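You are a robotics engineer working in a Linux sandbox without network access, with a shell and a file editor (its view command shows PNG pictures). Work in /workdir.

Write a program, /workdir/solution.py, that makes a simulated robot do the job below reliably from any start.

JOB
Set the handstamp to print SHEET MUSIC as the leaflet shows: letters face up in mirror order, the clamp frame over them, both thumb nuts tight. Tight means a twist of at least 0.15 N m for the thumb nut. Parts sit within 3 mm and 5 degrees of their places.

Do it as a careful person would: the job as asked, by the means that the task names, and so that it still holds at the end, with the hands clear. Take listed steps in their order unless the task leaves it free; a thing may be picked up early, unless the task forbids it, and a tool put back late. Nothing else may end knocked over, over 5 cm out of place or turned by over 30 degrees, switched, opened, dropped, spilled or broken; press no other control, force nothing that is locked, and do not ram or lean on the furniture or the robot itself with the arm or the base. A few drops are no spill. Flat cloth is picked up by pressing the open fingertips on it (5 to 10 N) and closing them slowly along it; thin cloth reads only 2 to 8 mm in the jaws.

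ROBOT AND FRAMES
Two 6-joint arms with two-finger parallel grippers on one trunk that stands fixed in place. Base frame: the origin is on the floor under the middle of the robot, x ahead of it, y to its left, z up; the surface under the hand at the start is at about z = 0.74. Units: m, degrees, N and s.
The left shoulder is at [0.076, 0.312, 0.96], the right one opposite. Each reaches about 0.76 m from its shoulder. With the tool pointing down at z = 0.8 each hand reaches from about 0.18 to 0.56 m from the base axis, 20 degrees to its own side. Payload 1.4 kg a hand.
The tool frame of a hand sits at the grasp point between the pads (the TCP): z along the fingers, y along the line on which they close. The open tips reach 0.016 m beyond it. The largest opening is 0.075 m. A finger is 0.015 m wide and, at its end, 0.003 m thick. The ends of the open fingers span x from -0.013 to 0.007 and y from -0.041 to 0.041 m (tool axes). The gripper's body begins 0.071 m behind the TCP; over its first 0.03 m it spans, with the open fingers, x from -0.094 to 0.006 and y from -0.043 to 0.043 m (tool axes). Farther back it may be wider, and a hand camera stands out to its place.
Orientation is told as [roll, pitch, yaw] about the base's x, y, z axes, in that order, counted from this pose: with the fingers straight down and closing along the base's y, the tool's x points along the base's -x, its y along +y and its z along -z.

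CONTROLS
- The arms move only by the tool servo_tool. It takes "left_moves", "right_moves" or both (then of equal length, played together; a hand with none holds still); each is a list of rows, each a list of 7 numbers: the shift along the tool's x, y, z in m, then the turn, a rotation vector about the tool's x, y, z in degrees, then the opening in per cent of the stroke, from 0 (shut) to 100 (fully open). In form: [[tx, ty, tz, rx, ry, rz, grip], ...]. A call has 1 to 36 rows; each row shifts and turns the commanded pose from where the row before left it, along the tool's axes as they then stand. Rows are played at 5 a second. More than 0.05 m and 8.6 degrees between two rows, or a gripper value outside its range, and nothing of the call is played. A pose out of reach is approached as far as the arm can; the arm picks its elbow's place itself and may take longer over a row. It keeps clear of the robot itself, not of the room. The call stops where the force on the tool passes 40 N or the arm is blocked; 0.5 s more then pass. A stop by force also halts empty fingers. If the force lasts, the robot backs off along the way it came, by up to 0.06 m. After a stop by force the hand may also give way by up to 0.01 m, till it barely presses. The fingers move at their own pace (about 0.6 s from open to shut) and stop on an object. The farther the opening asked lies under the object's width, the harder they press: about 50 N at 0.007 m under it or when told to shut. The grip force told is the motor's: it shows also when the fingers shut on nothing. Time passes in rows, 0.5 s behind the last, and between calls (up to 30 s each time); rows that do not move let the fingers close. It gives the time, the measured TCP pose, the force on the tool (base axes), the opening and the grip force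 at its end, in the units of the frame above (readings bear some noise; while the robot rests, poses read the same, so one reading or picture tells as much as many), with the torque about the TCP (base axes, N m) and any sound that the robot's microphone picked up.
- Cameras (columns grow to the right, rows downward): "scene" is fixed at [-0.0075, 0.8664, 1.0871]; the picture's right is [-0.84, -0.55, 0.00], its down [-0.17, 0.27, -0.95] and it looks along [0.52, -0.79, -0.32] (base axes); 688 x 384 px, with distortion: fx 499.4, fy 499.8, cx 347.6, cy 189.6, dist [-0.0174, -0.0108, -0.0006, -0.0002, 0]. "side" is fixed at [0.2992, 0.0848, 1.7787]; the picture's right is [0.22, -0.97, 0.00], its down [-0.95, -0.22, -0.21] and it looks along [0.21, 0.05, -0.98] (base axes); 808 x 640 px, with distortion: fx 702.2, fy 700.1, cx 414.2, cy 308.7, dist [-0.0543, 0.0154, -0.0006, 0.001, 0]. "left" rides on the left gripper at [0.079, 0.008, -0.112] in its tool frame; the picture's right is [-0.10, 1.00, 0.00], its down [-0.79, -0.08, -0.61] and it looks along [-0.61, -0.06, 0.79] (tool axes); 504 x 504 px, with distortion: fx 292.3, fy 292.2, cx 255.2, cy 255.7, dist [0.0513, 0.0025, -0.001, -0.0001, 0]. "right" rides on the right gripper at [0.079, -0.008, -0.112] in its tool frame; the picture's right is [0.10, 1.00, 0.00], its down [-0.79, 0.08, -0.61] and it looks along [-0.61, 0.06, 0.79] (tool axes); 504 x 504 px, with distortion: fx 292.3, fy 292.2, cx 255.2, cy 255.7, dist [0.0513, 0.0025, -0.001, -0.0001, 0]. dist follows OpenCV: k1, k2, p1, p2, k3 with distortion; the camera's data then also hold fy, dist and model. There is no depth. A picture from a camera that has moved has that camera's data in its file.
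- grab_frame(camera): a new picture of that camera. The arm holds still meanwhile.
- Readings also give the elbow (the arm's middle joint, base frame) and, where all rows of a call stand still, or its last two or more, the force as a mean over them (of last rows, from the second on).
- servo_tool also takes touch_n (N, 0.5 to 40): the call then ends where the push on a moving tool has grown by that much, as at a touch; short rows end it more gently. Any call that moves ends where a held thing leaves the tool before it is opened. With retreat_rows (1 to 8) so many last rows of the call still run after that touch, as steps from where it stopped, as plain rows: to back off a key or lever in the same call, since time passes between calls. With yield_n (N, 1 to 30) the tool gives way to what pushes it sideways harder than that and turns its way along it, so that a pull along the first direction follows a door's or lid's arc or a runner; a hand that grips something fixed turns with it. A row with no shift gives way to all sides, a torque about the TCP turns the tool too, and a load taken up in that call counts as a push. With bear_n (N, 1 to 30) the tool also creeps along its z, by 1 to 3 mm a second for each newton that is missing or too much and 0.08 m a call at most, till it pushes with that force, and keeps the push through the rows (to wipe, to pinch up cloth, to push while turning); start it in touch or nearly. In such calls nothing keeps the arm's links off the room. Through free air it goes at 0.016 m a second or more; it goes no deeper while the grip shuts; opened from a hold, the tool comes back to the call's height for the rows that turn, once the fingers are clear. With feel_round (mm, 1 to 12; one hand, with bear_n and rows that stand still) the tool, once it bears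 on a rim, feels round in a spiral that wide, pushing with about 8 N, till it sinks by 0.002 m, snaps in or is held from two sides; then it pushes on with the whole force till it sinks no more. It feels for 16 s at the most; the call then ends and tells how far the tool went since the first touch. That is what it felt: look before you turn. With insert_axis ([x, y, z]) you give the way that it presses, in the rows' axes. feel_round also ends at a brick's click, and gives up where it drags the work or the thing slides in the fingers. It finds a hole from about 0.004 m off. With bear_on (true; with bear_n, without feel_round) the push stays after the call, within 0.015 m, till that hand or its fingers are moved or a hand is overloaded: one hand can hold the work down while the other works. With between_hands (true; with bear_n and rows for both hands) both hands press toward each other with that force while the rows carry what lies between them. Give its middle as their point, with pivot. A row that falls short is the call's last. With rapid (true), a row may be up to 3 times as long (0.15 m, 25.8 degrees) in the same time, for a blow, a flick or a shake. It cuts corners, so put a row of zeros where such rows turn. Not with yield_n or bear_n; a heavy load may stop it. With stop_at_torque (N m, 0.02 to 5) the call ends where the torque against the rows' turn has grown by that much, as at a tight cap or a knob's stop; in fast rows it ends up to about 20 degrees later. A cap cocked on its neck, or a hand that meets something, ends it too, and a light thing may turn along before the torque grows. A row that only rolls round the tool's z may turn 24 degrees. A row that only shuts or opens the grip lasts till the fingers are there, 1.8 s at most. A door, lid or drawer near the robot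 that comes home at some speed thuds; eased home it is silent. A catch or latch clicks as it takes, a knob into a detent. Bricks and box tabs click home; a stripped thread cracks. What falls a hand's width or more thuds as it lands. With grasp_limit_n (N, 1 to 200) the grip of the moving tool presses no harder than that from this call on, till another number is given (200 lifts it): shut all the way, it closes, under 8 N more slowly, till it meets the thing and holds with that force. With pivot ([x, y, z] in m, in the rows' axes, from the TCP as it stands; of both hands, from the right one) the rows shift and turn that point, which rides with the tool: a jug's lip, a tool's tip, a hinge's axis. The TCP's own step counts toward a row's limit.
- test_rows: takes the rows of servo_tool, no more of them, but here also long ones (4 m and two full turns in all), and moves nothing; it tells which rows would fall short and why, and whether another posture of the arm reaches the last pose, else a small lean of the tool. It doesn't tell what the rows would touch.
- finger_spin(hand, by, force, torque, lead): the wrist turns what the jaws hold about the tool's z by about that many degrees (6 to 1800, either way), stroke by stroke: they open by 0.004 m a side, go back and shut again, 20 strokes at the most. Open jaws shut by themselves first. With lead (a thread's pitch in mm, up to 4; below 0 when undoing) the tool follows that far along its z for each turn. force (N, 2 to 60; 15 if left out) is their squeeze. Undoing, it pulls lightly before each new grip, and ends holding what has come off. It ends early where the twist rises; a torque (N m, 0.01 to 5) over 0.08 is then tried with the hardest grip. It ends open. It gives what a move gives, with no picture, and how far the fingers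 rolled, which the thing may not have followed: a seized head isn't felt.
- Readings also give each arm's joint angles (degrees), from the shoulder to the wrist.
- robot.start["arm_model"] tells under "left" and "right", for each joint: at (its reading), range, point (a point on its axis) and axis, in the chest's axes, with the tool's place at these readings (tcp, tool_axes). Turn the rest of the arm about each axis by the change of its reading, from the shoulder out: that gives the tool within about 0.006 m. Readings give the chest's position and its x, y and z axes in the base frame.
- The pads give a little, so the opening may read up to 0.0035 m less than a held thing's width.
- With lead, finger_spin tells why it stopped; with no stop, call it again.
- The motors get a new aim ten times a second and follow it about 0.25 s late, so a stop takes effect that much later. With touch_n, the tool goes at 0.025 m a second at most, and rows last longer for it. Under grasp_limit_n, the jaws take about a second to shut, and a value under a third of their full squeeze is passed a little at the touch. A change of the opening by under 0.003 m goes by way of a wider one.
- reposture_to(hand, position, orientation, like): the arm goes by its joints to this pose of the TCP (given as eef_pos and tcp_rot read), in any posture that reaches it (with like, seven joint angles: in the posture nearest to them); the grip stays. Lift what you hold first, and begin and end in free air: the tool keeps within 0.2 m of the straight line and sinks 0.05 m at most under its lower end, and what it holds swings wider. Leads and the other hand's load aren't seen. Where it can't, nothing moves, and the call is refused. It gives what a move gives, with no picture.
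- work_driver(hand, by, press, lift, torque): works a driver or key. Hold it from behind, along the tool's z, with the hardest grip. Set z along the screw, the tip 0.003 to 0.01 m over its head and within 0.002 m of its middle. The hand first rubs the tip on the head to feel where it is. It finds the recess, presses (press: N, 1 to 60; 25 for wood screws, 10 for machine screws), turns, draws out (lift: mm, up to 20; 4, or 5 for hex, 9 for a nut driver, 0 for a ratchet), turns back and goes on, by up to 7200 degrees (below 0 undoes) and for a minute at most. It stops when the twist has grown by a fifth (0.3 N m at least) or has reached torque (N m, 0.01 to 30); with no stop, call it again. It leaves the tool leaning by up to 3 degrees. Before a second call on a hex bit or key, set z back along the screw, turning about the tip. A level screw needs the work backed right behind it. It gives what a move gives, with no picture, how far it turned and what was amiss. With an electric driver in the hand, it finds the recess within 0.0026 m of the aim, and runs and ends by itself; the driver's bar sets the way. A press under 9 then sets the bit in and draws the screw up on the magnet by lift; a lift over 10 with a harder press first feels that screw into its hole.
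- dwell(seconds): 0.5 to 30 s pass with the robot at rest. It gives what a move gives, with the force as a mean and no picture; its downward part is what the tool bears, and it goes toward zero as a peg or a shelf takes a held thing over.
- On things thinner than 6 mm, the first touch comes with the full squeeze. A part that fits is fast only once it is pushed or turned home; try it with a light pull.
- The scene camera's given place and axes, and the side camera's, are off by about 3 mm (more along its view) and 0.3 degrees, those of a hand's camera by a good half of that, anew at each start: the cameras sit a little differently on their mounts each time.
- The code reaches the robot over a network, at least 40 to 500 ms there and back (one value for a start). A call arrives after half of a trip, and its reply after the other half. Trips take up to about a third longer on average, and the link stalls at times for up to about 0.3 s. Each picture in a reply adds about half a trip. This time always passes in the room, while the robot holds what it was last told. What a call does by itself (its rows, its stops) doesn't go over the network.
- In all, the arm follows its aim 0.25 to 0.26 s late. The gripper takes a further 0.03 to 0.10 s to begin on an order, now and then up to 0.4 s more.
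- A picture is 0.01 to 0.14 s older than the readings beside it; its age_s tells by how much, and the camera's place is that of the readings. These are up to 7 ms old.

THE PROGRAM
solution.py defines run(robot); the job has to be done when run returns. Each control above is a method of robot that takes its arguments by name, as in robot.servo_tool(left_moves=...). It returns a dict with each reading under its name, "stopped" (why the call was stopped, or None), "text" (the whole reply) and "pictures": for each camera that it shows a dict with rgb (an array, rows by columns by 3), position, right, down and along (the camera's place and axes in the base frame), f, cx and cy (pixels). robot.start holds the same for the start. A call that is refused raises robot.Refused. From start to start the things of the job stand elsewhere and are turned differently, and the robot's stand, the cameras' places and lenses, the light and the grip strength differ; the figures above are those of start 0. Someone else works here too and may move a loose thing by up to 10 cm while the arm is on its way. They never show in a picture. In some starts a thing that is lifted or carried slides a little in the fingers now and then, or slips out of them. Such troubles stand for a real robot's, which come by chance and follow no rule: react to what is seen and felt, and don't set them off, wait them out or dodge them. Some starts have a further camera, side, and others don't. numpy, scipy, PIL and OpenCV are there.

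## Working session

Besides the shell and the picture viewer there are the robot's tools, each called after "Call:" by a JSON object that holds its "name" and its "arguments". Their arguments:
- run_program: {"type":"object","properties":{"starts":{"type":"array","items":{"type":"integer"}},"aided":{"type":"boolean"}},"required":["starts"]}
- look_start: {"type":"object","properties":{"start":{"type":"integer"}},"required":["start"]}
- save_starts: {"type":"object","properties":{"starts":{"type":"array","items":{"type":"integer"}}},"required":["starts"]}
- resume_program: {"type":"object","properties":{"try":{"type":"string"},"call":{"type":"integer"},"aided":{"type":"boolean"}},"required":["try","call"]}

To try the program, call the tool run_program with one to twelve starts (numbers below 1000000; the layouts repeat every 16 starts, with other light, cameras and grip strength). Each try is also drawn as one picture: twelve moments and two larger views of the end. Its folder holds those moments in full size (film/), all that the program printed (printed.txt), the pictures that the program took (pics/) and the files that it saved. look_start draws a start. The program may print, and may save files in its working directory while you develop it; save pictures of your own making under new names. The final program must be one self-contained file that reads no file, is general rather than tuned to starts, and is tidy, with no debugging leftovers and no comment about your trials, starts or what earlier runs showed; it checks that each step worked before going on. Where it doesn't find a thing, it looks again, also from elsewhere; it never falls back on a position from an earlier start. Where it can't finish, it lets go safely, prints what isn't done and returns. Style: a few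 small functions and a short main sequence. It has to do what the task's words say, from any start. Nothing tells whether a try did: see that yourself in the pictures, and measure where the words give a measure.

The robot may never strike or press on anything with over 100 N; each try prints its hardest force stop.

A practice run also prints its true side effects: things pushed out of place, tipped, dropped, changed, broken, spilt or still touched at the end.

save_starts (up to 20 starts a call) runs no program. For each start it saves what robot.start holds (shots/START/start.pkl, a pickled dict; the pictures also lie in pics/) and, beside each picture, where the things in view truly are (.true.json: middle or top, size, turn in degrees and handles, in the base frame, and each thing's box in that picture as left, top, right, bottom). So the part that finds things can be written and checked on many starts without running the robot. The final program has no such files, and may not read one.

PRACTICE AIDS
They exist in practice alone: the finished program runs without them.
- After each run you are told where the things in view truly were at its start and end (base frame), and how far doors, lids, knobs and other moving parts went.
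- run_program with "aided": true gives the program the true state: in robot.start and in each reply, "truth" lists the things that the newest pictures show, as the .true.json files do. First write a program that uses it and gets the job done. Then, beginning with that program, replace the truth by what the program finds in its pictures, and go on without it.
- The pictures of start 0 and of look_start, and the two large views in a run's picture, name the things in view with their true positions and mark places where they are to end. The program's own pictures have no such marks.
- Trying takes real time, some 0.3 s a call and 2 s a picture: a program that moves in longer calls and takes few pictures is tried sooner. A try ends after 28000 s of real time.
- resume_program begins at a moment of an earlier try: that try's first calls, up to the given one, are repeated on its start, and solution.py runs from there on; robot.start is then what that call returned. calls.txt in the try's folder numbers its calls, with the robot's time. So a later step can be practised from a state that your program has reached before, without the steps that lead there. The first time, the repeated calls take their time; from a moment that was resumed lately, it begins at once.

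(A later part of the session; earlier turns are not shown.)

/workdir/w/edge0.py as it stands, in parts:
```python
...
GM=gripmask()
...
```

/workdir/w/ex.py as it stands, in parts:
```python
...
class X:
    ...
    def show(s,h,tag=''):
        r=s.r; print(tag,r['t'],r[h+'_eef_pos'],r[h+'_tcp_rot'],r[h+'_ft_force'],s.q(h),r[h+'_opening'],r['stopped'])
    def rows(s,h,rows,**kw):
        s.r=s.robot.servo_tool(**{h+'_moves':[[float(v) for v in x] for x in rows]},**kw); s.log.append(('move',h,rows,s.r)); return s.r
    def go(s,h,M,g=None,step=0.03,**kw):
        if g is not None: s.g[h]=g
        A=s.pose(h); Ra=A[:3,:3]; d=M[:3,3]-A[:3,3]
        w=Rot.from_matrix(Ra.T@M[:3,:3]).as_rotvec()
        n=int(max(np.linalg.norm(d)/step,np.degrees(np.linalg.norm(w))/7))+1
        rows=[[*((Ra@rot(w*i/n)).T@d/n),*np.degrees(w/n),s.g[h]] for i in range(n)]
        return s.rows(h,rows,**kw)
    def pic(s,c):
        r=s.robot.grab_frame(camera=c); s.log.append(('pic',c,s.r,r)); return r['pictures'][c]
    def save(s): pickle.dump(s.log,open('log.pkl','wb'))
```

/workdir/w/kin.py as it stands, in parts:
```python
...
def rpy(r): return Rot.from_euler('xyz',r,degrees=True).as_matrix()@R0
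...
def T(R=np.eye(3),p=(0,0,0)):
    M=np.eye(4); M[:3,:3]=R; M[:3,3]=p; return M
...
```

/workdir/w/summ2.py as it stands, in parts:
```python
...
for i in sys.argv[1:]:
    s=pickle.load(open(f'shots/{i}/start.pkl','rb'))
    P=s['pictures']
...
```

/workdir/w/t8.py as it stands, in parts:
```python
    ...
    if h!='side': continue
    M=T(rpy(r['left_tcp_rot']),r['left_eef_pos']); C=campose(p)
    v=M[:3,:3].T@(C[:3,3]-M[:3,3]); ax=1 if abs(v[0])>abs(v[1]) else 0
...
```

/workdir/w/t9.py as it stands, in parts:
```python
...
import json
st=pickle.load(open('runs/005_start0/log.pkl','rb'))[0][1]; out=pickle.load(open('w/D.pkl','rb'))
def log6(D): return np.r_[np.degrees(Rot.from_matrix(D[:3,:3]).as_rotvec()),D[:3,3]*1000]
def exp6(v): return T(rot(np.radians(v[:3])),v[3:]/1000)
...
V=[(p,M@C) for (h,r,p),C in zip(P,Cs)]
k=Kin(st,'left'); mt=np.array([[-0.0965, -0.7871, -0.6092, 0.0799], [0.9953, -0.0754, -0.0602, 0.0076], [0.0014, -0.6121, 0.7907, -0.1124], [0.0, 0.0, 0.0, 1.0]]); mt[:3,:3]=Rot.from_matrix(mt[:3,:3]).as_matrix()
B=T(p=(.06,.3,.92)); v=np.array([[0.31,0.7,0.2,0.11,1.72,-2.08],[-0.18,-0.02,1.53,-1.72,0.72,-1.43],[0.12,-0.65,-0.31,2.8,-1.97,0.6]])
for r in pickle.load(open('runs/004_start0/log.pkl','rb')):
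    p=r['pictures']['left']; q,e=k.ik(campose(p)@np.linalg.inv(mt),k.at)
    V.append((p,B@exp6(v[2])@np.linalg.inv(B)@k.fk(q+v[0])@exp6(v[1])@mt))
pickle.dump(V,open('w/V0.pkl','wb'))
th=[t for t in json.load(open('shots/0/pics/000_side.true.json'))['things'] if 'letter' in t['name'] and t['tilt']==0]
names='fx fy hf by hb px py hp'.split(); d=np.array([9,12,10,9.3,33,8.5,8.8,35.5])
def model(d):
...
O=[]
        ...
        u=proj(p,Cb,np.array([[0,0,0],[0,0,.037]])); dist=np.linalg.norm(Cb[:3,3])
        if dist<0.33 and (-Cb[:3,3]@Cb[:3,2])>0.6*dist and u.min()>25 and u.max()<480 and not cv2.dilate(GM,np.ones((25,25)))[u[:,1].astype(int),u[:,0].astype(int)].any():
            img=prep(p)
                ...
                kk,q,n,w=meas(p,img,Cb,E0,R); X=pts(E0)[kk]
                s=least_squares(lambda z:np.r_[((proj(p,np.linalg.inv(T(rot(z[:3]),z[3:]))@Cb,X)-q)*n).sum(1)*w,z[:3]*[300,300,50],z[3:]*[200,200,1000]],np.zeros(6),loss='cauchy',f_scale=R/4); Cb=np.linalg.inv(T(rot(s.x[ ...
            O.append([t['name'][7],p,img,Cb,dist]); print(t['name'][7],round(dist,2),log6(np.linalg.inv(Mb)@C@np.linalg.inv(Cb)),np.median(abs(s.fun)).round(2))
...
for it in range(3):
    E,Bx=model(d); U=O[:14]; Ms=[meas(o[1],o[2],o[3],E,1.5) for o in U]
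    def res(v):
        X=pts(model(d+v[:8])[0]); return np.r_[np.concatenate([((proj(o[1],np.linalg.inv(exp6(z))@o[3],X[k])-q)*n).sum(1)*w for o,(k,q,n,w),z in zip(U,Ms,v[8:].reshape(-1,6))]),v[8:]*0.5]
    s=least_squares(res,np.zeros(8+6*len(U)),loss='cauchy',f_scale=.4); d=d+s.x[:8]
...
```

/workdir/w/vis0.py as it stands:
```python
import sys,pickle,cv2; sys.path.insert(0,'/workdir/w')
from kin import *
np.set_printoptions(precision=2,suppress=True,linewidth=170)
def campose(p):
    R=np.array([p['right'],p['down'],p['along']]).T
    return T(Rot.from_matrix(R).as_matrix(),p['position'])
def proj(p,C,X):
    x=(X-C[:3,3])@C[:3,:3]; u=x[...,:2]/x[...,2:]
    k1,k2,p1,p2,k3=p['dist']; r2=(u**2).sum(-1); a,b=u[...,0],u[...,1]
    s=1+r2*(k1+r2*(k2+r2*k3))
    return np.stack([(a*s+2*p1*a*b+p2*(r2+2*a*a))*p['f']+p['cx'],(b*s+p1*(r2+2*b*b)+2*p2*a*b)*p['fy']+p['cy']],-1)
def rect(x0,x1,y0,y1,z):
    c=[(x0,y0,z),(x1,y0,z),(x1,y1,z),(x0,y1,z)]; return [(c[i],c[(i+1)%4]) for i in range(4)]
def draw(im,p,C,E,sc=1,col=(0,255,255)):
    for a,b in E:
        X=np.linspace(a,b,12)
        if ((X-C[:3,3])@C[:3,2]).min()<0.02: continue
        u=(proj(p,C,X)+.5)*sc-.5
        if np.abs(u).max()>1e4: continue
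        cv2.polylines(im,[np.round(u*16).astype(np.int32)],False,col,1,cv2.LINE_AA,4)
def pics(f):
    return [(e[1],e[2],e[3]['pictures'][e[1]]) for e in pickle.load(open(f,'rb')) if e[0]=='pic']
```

```bash
cd /workdir; python3 - <<'E'
s=open('w/t9.py').read()
a=s.index("k=Kin(st,'left')"); b=s.index("pickle.dump(V")
s=s[:a]+'''V=[]
MT={'left':[[-0.0965, -0.7871, -0.6092, 0.0799], [0.9953, -0.0754, -0.0602, 0.0076], [0.0014, -0.6121, 0.7907, -0.1124], [0.0, 0.0, 0.0, 1.0]],'right':[[0.0988, -0.7866, -0.6095, 0.0789], [0.9951, 0.0786, 0.06, -0.0082], [0.0007, -0.6125, 0.7905, -0.1116], [0.0, 0.0, 0.0, 1.0]]}
VV={'left':[[0.31,0.7,0.2,0.11,1.72,-2.08],[-0.18,-0.02,1.53,-1.72,0.72,-1.43],[0.12,-0.65,-0.31,2.8,-1.97,0.6]],'right':[[-0.29,-0.3,-0.7,-3.24,-1.88,-2.01],[-0.19,-0.11,-1.41,1.81,-0.78,2.95],[-0.8,0.21,-0.29,-19.01,-0.76,2.84]]}
for h,r,p in pics('runs/007_start0/log.pkl'):
    k=Kin(st,h); mt=np.array(MT[h]); mt[:3,:3]=Rot.from_matrix(mt[:3,:3]).as_matrix(); v=np.array(VV[h]); B=T(p=(.06,.3 if h=='left' else -.3,.92))
    q,e=k.ik(campose(p)@np.linalg.inv(mt),np.array(r[h+'_joint angles'])[J])
    V.append((p,B@exp6(v[2])@np.linalg.inv(B)@k.fk(q+v[0])@exp6(v[1])@mt))
'''+s[b:]
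s=s.replace("dist<0.33","dist<0.25").replace("cv2.dilate(GM,np.ones((25,25)))","GM").replace("z[3:]*[200,200,1000]]","z[3:]*[200,200,3000]]").replace("U=O[:14]","U=O[:24]").replace("[9,12,10,9.3,33,8.5,8.8,35.5]","[9,12,10,9,33,8.5,8.5,35]").replace("v[8:]*0.5]","(v[8:].reshape(-1,6)*[3,3,.1,.1,.1,2]).ravel()]")
open('w/t9.py','w').write(s)
E
python3 w/t9.py | tail -32
```

```text
e 0.25 [ 0.01  0.25  1.24 -1.23 -3.45 -0.47] 0.2
s 0.18 [ 0.2  -6.11 -1.    1.63 -0.05 -0.07] 0.36
u 0.21 [ -0.03  -0.43   3.16   1.34 -10.34  -3.81] 0.42
s 0.18 [ 0.17  1.05  0.55 -3.13  0.3  -0.39] 0.25
u 0.21 [-4.68 -0.02 -3.93  1.49 -3.65  0.23] 0.5
c 0.19 [ 0.19  0.71  0.66 -2.6  -0.25 -0.59] 0.35
u 0.21 [-0.01 -0.07 -6.7   1.42 -0.44 -0.5 ] 0.65
s 0.21 [-0.    0.16  0.13 -1.93  1.16 -0.51] 0.23
u 0.25 [-0.02  0.02  0.76  0.03 -3.   -0.57] 0.28
c 0.2 [ 0.26  0.66  0.51 -2.64  0.5  -2.57] 0.15
s 0.2 [ 0.2   0.43 -0.16 -0.01 -0.01 -0.06] 0.18
c 0.22 [-0.08  0.24  0.03  0.3   0.15 -0.18] 0.22
s 0.2 [-0.04  0.37 -0.01 -1.8   0.95 -0.52] 0.13
u 0.2 [ 0.37  0.31  3.08  4.15  1.7  -9.67] 0.38
c 0.23 [-0.06  0.35 -0.28 -1.83  0.66 -0.5 ] 0.36
s 0.23 [ 0.07  0.05 -0.57 -4.04  1.94 -0.38] 0.3
e 0.2 [-0.3  -1.39 -0.4   1.76 -0.8  -0.28] 0.2
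c 0.21 [-0.11  1.31  0.2  -4.08  0.69 -0.08] 0.19
s 0.21 [-0.01  0.2   0.67 -2.82  0.09 -0.68] 0.16
u 0.24 [-0.21 -0.09  1.53  3.31 -4.48 -2.68] 0.22
c 0.2 [-0.02  0.68  0.92 -2.28 -0.33 -0.53] 0.26
s 0.18 [ 1.4   1.6  -0.03 -1.89 -1.   -2.73] 0.24
c 0.21 [ 0.09  0.34 -0.12  0.24 -2.33 -3.26] 0.26
e 0.21 [-0.06  0.11 -1.34 -0.51 -0.19 -0.15] 0.26
e 0.2 [ 1.53  0.28 -0.4   0.33 -4.02 -0.83] 0.17
c 0.18 [ 0.36  0.39 -0.17 -2.28 -2.16 -0.03] 0.16
e 0.21 [-0.6   0.23  0.54  2.43 -1.67 -0.27] 0.19
e 0.16 [ 0.05  0.02 -0.43  2.08  1.61 -0.06] 0.32
t 0.22 [ 0.29  0.59  0.98 -2.57  2.19 -0.1 ] 0.28
{'fx': 8.94, 'fy': 11.93, 'hf': 10.33, 'by': 9.01, 'hb': 33.55, 'px': 8.51, 'py': 8.53, 'hp': 35.04}
{'fx': 8.91, 'fy': 11.92, 'hf': 10.51, 'by': 9.03, 'hb': 33.74, 'px': 8.52, 'py': 8.54, 'hp': 35.04}
{'fx': 8.91, 'fy': 11.91, 'hf': 10.58, 'by': 9.03, 'hb': 33.81, 'px': 8.52, 'py': 8.57, 'hp': 35.02}
```

View /workdir/w/a.png

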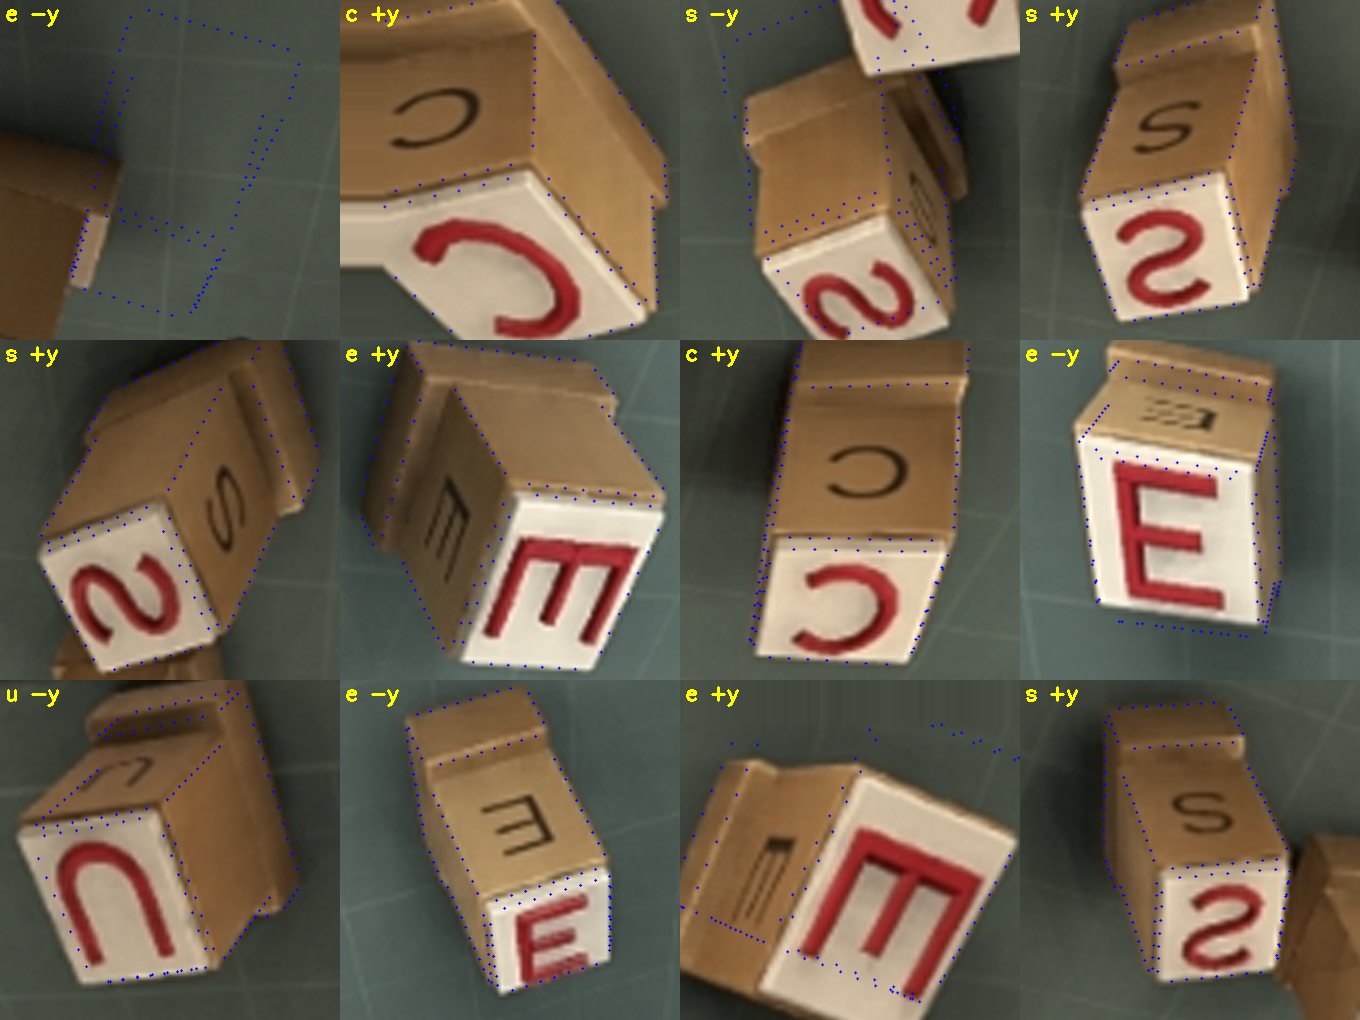

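```bash
cd /workdir
cat > solution.py <<'E'
import sys; sys.path.insert(0,'/workdir/w')
from ex import *
def run(robot):
    x=X(robot); h='left'
    x.go(h,T(rpy([0,0,0]),[0.40,0.36,0.85]))
    for p,o in[([0.46,0.366,0.79],[0,-20,0]),([0.47,0.366,0.78],[0,-40,0]),([0.48,0.39,0.81],[0,-20,-50]),([0.517,0.33,0.80],[20,0,80]),([0.517,0.40,0.80],[-20,0,-80])]:
        x.go(h,T(rpy(o),np.array(p)+[0,0,0.04])); x.go(h,T(rpy(o),p)); x.show(h); x.pic(h);  x.go(h,T(rpy(o),np.array(p)+[0,0,0.04]))
    x.go(h,T(rpy([0,0,0]),[0.30,0.36,0.85]))
    for g in(100,60,35,24,0):
        x.rows(h,[[0]*6+[g]]*3); x.show(h); x.pic(h)
    h='right'
    x.go(h,T(rpy([0,0,0]),[0.40,-0.355,0.85]))
    for p,o in[([0.45,-0.355,0.79],[0,-20,0]),([0.46,-0.355,0.78],[0,-42,0])]:
        x.go(h,T(rpy(o),np.array(p)+[0,0,0.04])); x.go(h,T(rpy(o),p)); x.show(h); x.pic(h);  x.go(h,T(rpy(o),np.array(p)+[0,0,0.04]))
    x.go(h,T(rpy([0,0,0]),[0.28,-0.25,0.85]))
    for g in(100,24,0):
        x.rows(h,[[0]*6+[g]]*3); x.show(h); x.pic(h)
    x.save()
E
```

```text
(no output)
```

Call:
{"name": "run_program", "arguments": {"starts": [1]}}

```text
start 1: the program ran to its end; ended at 61 s after 48 calls; force stops 0; side effects: none; picture: runs/008_start1/film.png
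truly, at the start (base frame, m): letter s block middle [0.342, 0.037, 0.758], turned 118.0 degrees; letter h block middle [0.524, 0.247, 0.765], turned -23.0 degrees; letter e block middle [0.378, -0.035, 0.758], turned 10.0 degrees; letter e block middle [0.707, -0.005, 0.758], turned 106.0 degrees; letter t block middle [0.623, 0.335, 0.765], turned 88.0 degrees; letter m block middle [0.396, 0.277, 0.758], turned -44.0 degrees; letter u block middle [0.574, -0.258, 0.765], turned 118.0 degrees; letter s block middle [0.648, -0.316, 0.765], turned -177.0 degrees; letter i block middle [0.371, 0.194, 0.758], turned 88.0 degrees; letter c block middle [0.501, -0.146, 0.765], turned -35.0 degrees; clamp frame middle [0.637, 0.0, 0.764], turned -90.0 degrees; thumb nut middle [0.517, 0.366, 0.751], turned -169.0 degrees; thumb nut middle [0.507, -0.355, 0.754], turned 75.0 degrees; stamp mount middle [0.535, 0.0, 0.768], turned -90.0 degrees; stamp project board middle [0.565, 0.0, 0.743], turned -90.0 degrees
truly, at the end (base frame, m): letter s block middle [0.342, 0.037, 0.758], turned 118.0 degrees; letter h block middle [0.524, 0.247, 0.765], turned -23.0 degrees; letter e block middle [0.378, -0.035, 0.758], turned 10.0 degrees; letter e block middle [0.707, -0.005, 0.758], turned 106.0 degrees; letter t block middle [0.623, 0.335, 0.765], turned 88.0 degrees; letter m block middle [0.396, 0.277, 0.758], turned -44.0 degrees; letter u block middle [0.574, -0.258, 0.765], turned 118.0 degrees; letter s block middle [0.648, -0.316, 0.765], turned -177.0 degrees; letter i block middle [0.371, 0.194, 0.758], turned 88.0 degrees; letter c block middle [0.501, -0.146, 0.765], turned -35.0 degrees; clamp frame middle [0.637, 0.0, 0.764], turned -90.0 degrees; thumb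 nut middle [0.517, 0.366, 0.751], turned -169.0 degrees; thumb nut middle [0.507, -0.355, 0.754], turned 75.0 degrees; stamp mount middle [0.535, 0.0, 0.768], turned -90.0 degrees; stamp project board middle [0.565, 0.0, 0.743], turned -90.0 degrees; frame rest middle [0.637, 0.0, 0.754], turned -90.0 degrees
 4.7 [0.4621, 0.3655, 0.7944] [0.0, -20.7, 0.0] [0.7, -0.2, 1.6] [ -9.7  32.1 107.7  19.8  86.6  -9. ] 0.075 None
 9.4 [0.4722, 0.3675, 0.7847] [0.4, -40.8, -0.3] [-3.6, -0.6, 3.9] [-11.2  27.2 128.7 -16.2  82.9  -8.8] 0.075 None
 14.9 [0.4819, 0.389, 0.8132] [0.3, -20.3, -50.2] [-6.2, -0.6, 0.5] [-13.8  38.3  91.3  40.9  72.  -62.5] 0.075 None
 21.7 [0.5151, 0.3466, 0.834] [10.3, -1.4, 52.2] [-13.6, -0.3, -2.7] [-6.8 67.  34.8 84.7 98.2 46. ] 0.075 None
 26.1 [0.512, 0.3545, 0.8309] [6.0, 3.3, 26.9] [-6.7, -1.1, -2.1] [-7.1 68.8 32.2 84.1 94.5 19.8] 0.075 None
 31.9 [0.288, 0.3595, 0.8664] [-0.4, 3.4, 0.0] [2.2, 0.3, -0.3] [-12.2  10.7 120.5  52.3  90.3 -12.1] 0.075 None
 34.0 [0.2881, 0.3597, 0.8663] [-0.5, 3.4, 0.1] [2.3, -0.6, 0.8] [-12.2  10.7 120.5  52.3  90.2 -12.1] 0.0452 None
 36.2 [0.2879, 0.3593, 0.8662] [-0.6, 3.4, 0.0] [1.1, 0.1, -0.1] [-12.2  10.6 120.6  52.2  90.1 -12.2] 0.0261 None
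 38.1 [0.2876, 0.3592, 0.8662] [-0.6, 3.4, 0.0] [0.2, 0.1, -0.1] [-12.2  10.6 120.5  52.3  90.2 -12.1] 0.0179 None
 40.2 [0.2876, 0.3594, 0.8664] [-0.6, 3.5, 0.1] [-1.1, -0.3, -1.1] [-12.2  10.7 120.5  52.4  90.2 -12.1] 0.0 None
 46.0 [0.4515, -0.3546, 0.7938] [0.2, -20.6, 0.0] [-2.5, 0.2, -0.6] [ -8.4  30.2 111.3  18.2  86.9  -7.9] 0.0747 None
 50.6 [0.4616, -0.3554, 0.7834] [0.1, -42.8, -0.1] [0.1, -0.1, 3.8] [ -9.8  25.5 133.9 -21.7  83.4  -7.1] 0.0747 None
 56.1 [0.2808, -0.2536, 0.8517] [0.0, 0.1, 0.1] [0.3, -0.3, -0.8] [  9.9   7.2 127.6  45.3  89.9   9.9] 0.0747 None
 58.2 [0.2811, -0.2527, 0.8529] [0.1, 0.1, 0.1] [0.2, -1.3, -0.7] [ 10.    7.2 127.3  45.6  89.9  10. ] 0.0173 None
 60.1 [0.2806, -0.2528, 0.853] [0.1, 0.2, 0.1] [-1.5, -0.6, 0.0] [ 10.1   7.2 127.3  45.7  89.9  10. ] 0.0 None
```

```bash
cd /workdir; cat > w/t10.py <<'E'
from edge0 import *
P=pics('runs/008_start1/log.pkl'); ims=[]
for h,r,p in P[:5]+P[10:12]:
    f=p['rgb'].astype(float)+1; m=((f[...,2]/f[...,1]<0.4)&(f[...,1]>50)&(f[...,1]/f[...,0]>.65)).astype(np.uint8)
    n,l,s,c=cv2.connectedComponentsWithStats(m); i=1+s[1:,4].argmax()
    ims.append(cv2.resize(cv2.getRectSubPix(p['rgb'],(80,80),tuple(c[i].tolist())),(360,360),interpolation=cv2.INTER_CUBIC)[:,:,::-1])
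ims.append(ims[0]*0)
row3=[cv2.resize(P[i][2]['rgb'][180:360,160:340],(360,360),interpolation=cv2.INTER_CUBIC)[:,:,::-1] for i in(8,9,13,14)]
cv2.imwrite('w/a.png',np.vstack([np.hstack(ims[:4]),np.hstack(ims[4:]),np.hstack(row3)]))
E
python3 w/t10.py
```

```text
(no output)
```

View /workdir/w/a.png

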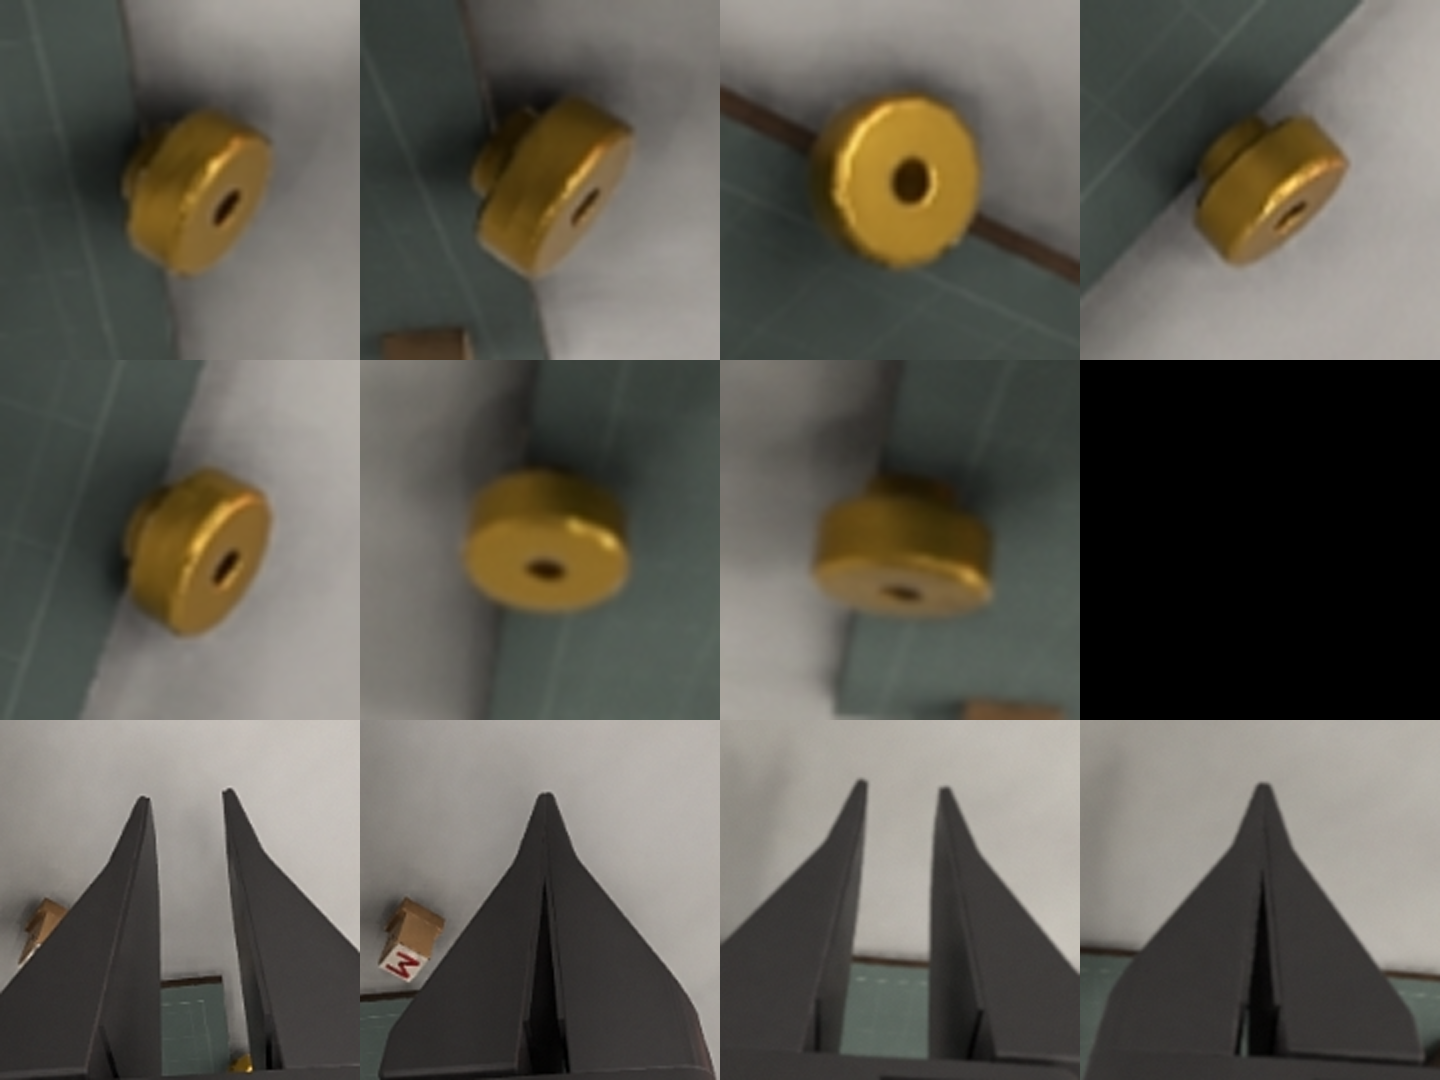

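```bash
cd /workdir
cat > w/t11.py <<'E'
from edge0 import *
log=pickle.load(open('runs/005_start0/log.pkl','rb'))+pickle.load(open('runs/007_start0/log.pkl','rb'))
for h,s in(('left',1),('right',-1)):
    D=[(np.array(e[3][h+'_joint angles'])[J],T(rpy(e[3][h+'_tcp_rot']),e[3][h+'_eef_pos'])) for e in log if e[0]=='move' and e[1]==h]
    def fk(q,v):
        q=np.radians(q); Rz=rot([0,0,-s*q[0]]); th=q[1]+q[2]+q[3]; u=lambda a:np.array([np.sin(a),0,np.cos(a)])
        R=Rz@rot([0,th,0])@rot([-s*(q[4]-np.pi/2),0,0])@rot([0,0,-s*q[5]])
        return T(R,v[:3]+Rz@([v[3],0,0]+v[4]*u(q[1])+v[5]*u(q[1]+q[2]-v[6])+v[7]*u(th)+v[11]*u(th+np.pi/2))+R@v[8:11])
    v0=np.array([.06,.3*s,.96,.02,.264,.25224,np.radians(13.76),.074,.044,0,.1665,0])
    f=lambda v:np.concatenate([(fk(q,v)-M)[:3,3]*1000 for q,M in D])
    r=least_squares(f,v0); print((r.x*1000).round(2),np.degrees(r.x[6]),r.fun.std(),f(v0).std(),np.max([abs(fk(q,v0)-M)[:3,:3].max() for q,M in D]))
# finger outline averaged over starts
import glob
for h in('left','right'):
  ms=[]
  for f in glob.glob('shots/*/start.pkl'):
    s=pickle.load(open(f,'rb')); ms.append(np.linalg.inv(T(rpy(s[h+'_tcp_rot']),s[h+'_eef_pos']))@campose(s['pictures'][h]))
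  ms=np.array(ms); print(h,ms[:,:3,3].mean(0)*1000,ms[:,:3,3].std(0)*1000,Rot.from_matrix(ms[:,:3,:3]).as_rotvec(degrees=True).mean(0),Rot.from_matrix(ms[:,:3,:3]).as_rotvec(degrees=True).std(0))
ims=[]
for i in(0,1,2,3,4,5):
    s=pickle.load(open(f'shots/{i}/start.pkl','rb')); p=s['pictures']['left']; C=np.linalg.inv(T(rpy(s['left_tcp_rot']),s['left_eef_pos']))@campose(p)
    y,z=np.meshgrid(np.arange(-70,70,.2),np.arange(25,-55,-.2)); U=proj(p,C,np.stack([y*0+.007,y/1000,z/1000],-1)).astype(np.float32)
    im=cv2.remap(p['rgb'],U[...,0],U[...,1],cv2.INTER_CUBIC)[:,:,::-1]; im=(255*(im/255)**.6).astype(np.uint8).copy()
    for x in range(-70,70,10): cv2.line(im,((x+70)*5,0),((x+70)*5,400),(160,160,0),1); cv2.putText(im,str(x),((x+70)*5,12),0,.35,(0,0,255))
    for x in range(-50,30,10): cv2.line(im,(0,(25-x)*5),(700,(25-x)*5),(160,160,0),1); cv2.putText(im,str(x),(0,(25-x)*5),0,.35,(0,0,255))
    ims.append(im)
cv2.imwrite('w/a.png',np.vstack([np.hstack(ims[i:i+2]) for i in(0,2)]))
E
python3 w/t11.py
```

```text
[ 60.06 299.95 959.68  20.27 263.96 251.97 240.63  73.83  43.96  -0.01 166.34   0.1 ] 13.786835262048903 0.23257876377343753 0.2559988017314759 0.0024249507935031997
[  59.9  -300.12  959.93   20.36  263.95  251.92  240.17   73.94   43.98   -0.04  166.34   -0.18] 13.760577739396359 0.24232051736572305 0.2708977296716833 0.0026510978567043375
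left [  78.89    7.89 -111.92] [0.8  0.89 0.21] [-28.45 -31.36  91.76] [0.07 0.06 0.06]
right [  79.04   -7.68 -111.58] [0.3  0.37 0.18] [-30.57 -27.72  81.08] [0.08 0.06 0.06]
```

View /workdir/w/a.png

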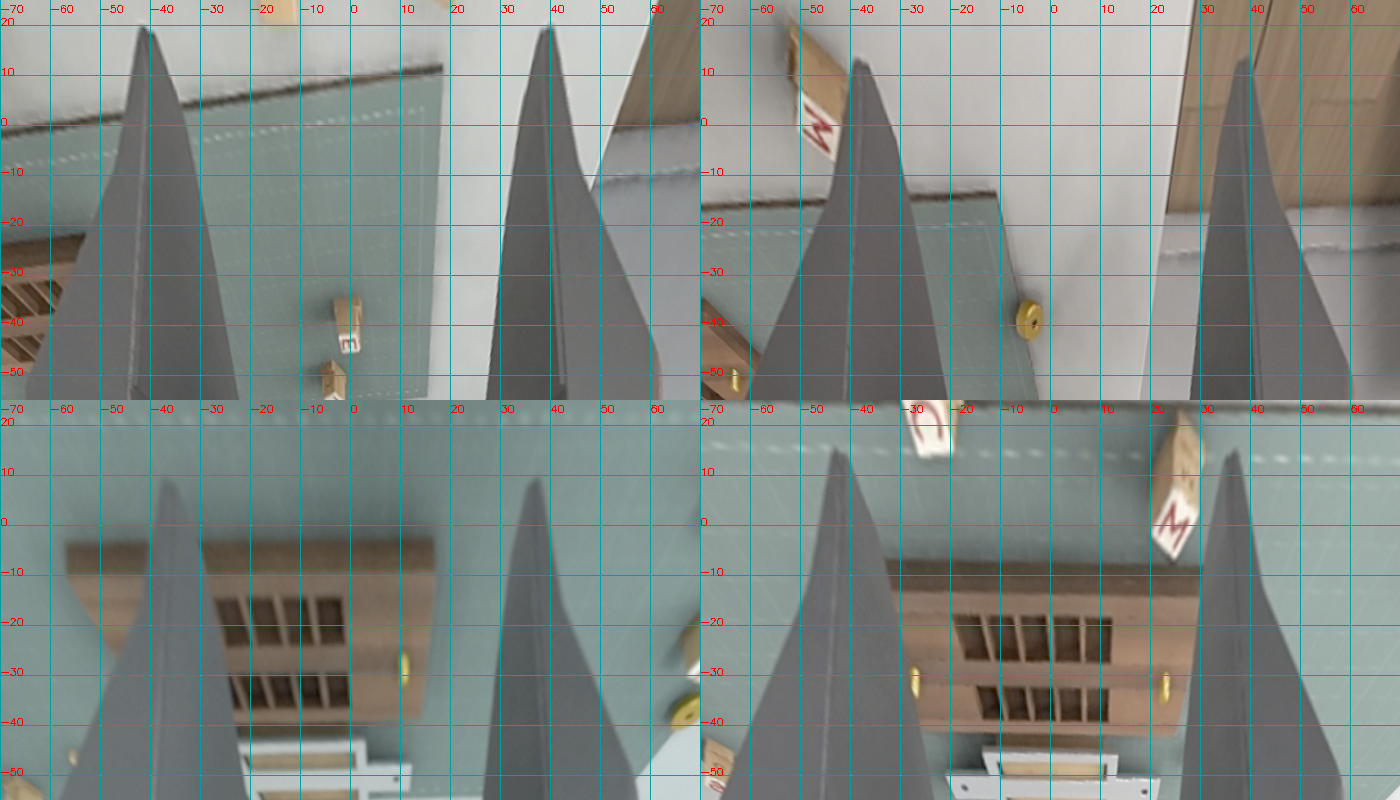

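```bash
cd /workdir; ls; ls w runs shots | head -120
```

```text
pics
runs
shots
solution.py
start0
w
runs:
002_start6
004_start0
005_start0
006_start0
007_start0
008_start1

shots:
0
1
10
1000
1001
11
12
13
14
15
16
17
18
19
2
20
21
22
23
24
25
26
27
28
29
3
30
31
4
5
55555
6
7
777777
8
9

w:
Cs.pkl
Cs0.pkl
Cs2.pkl
D.pkl
V0.pkl
__pycache__
a.png
b.png
crop.py
edge0.py
ex.py
kin.py
m.py
mont.py
scene0.png
scene1.png
side0.png
side1.png
side2.png
side3.png
summ.py
summ2.py
t1.py
t10.py
t11.py
t2.py
t3.py
t4.py
t5.py
t6.py
t7.py
t8.py
t9.py
vis0.py
```

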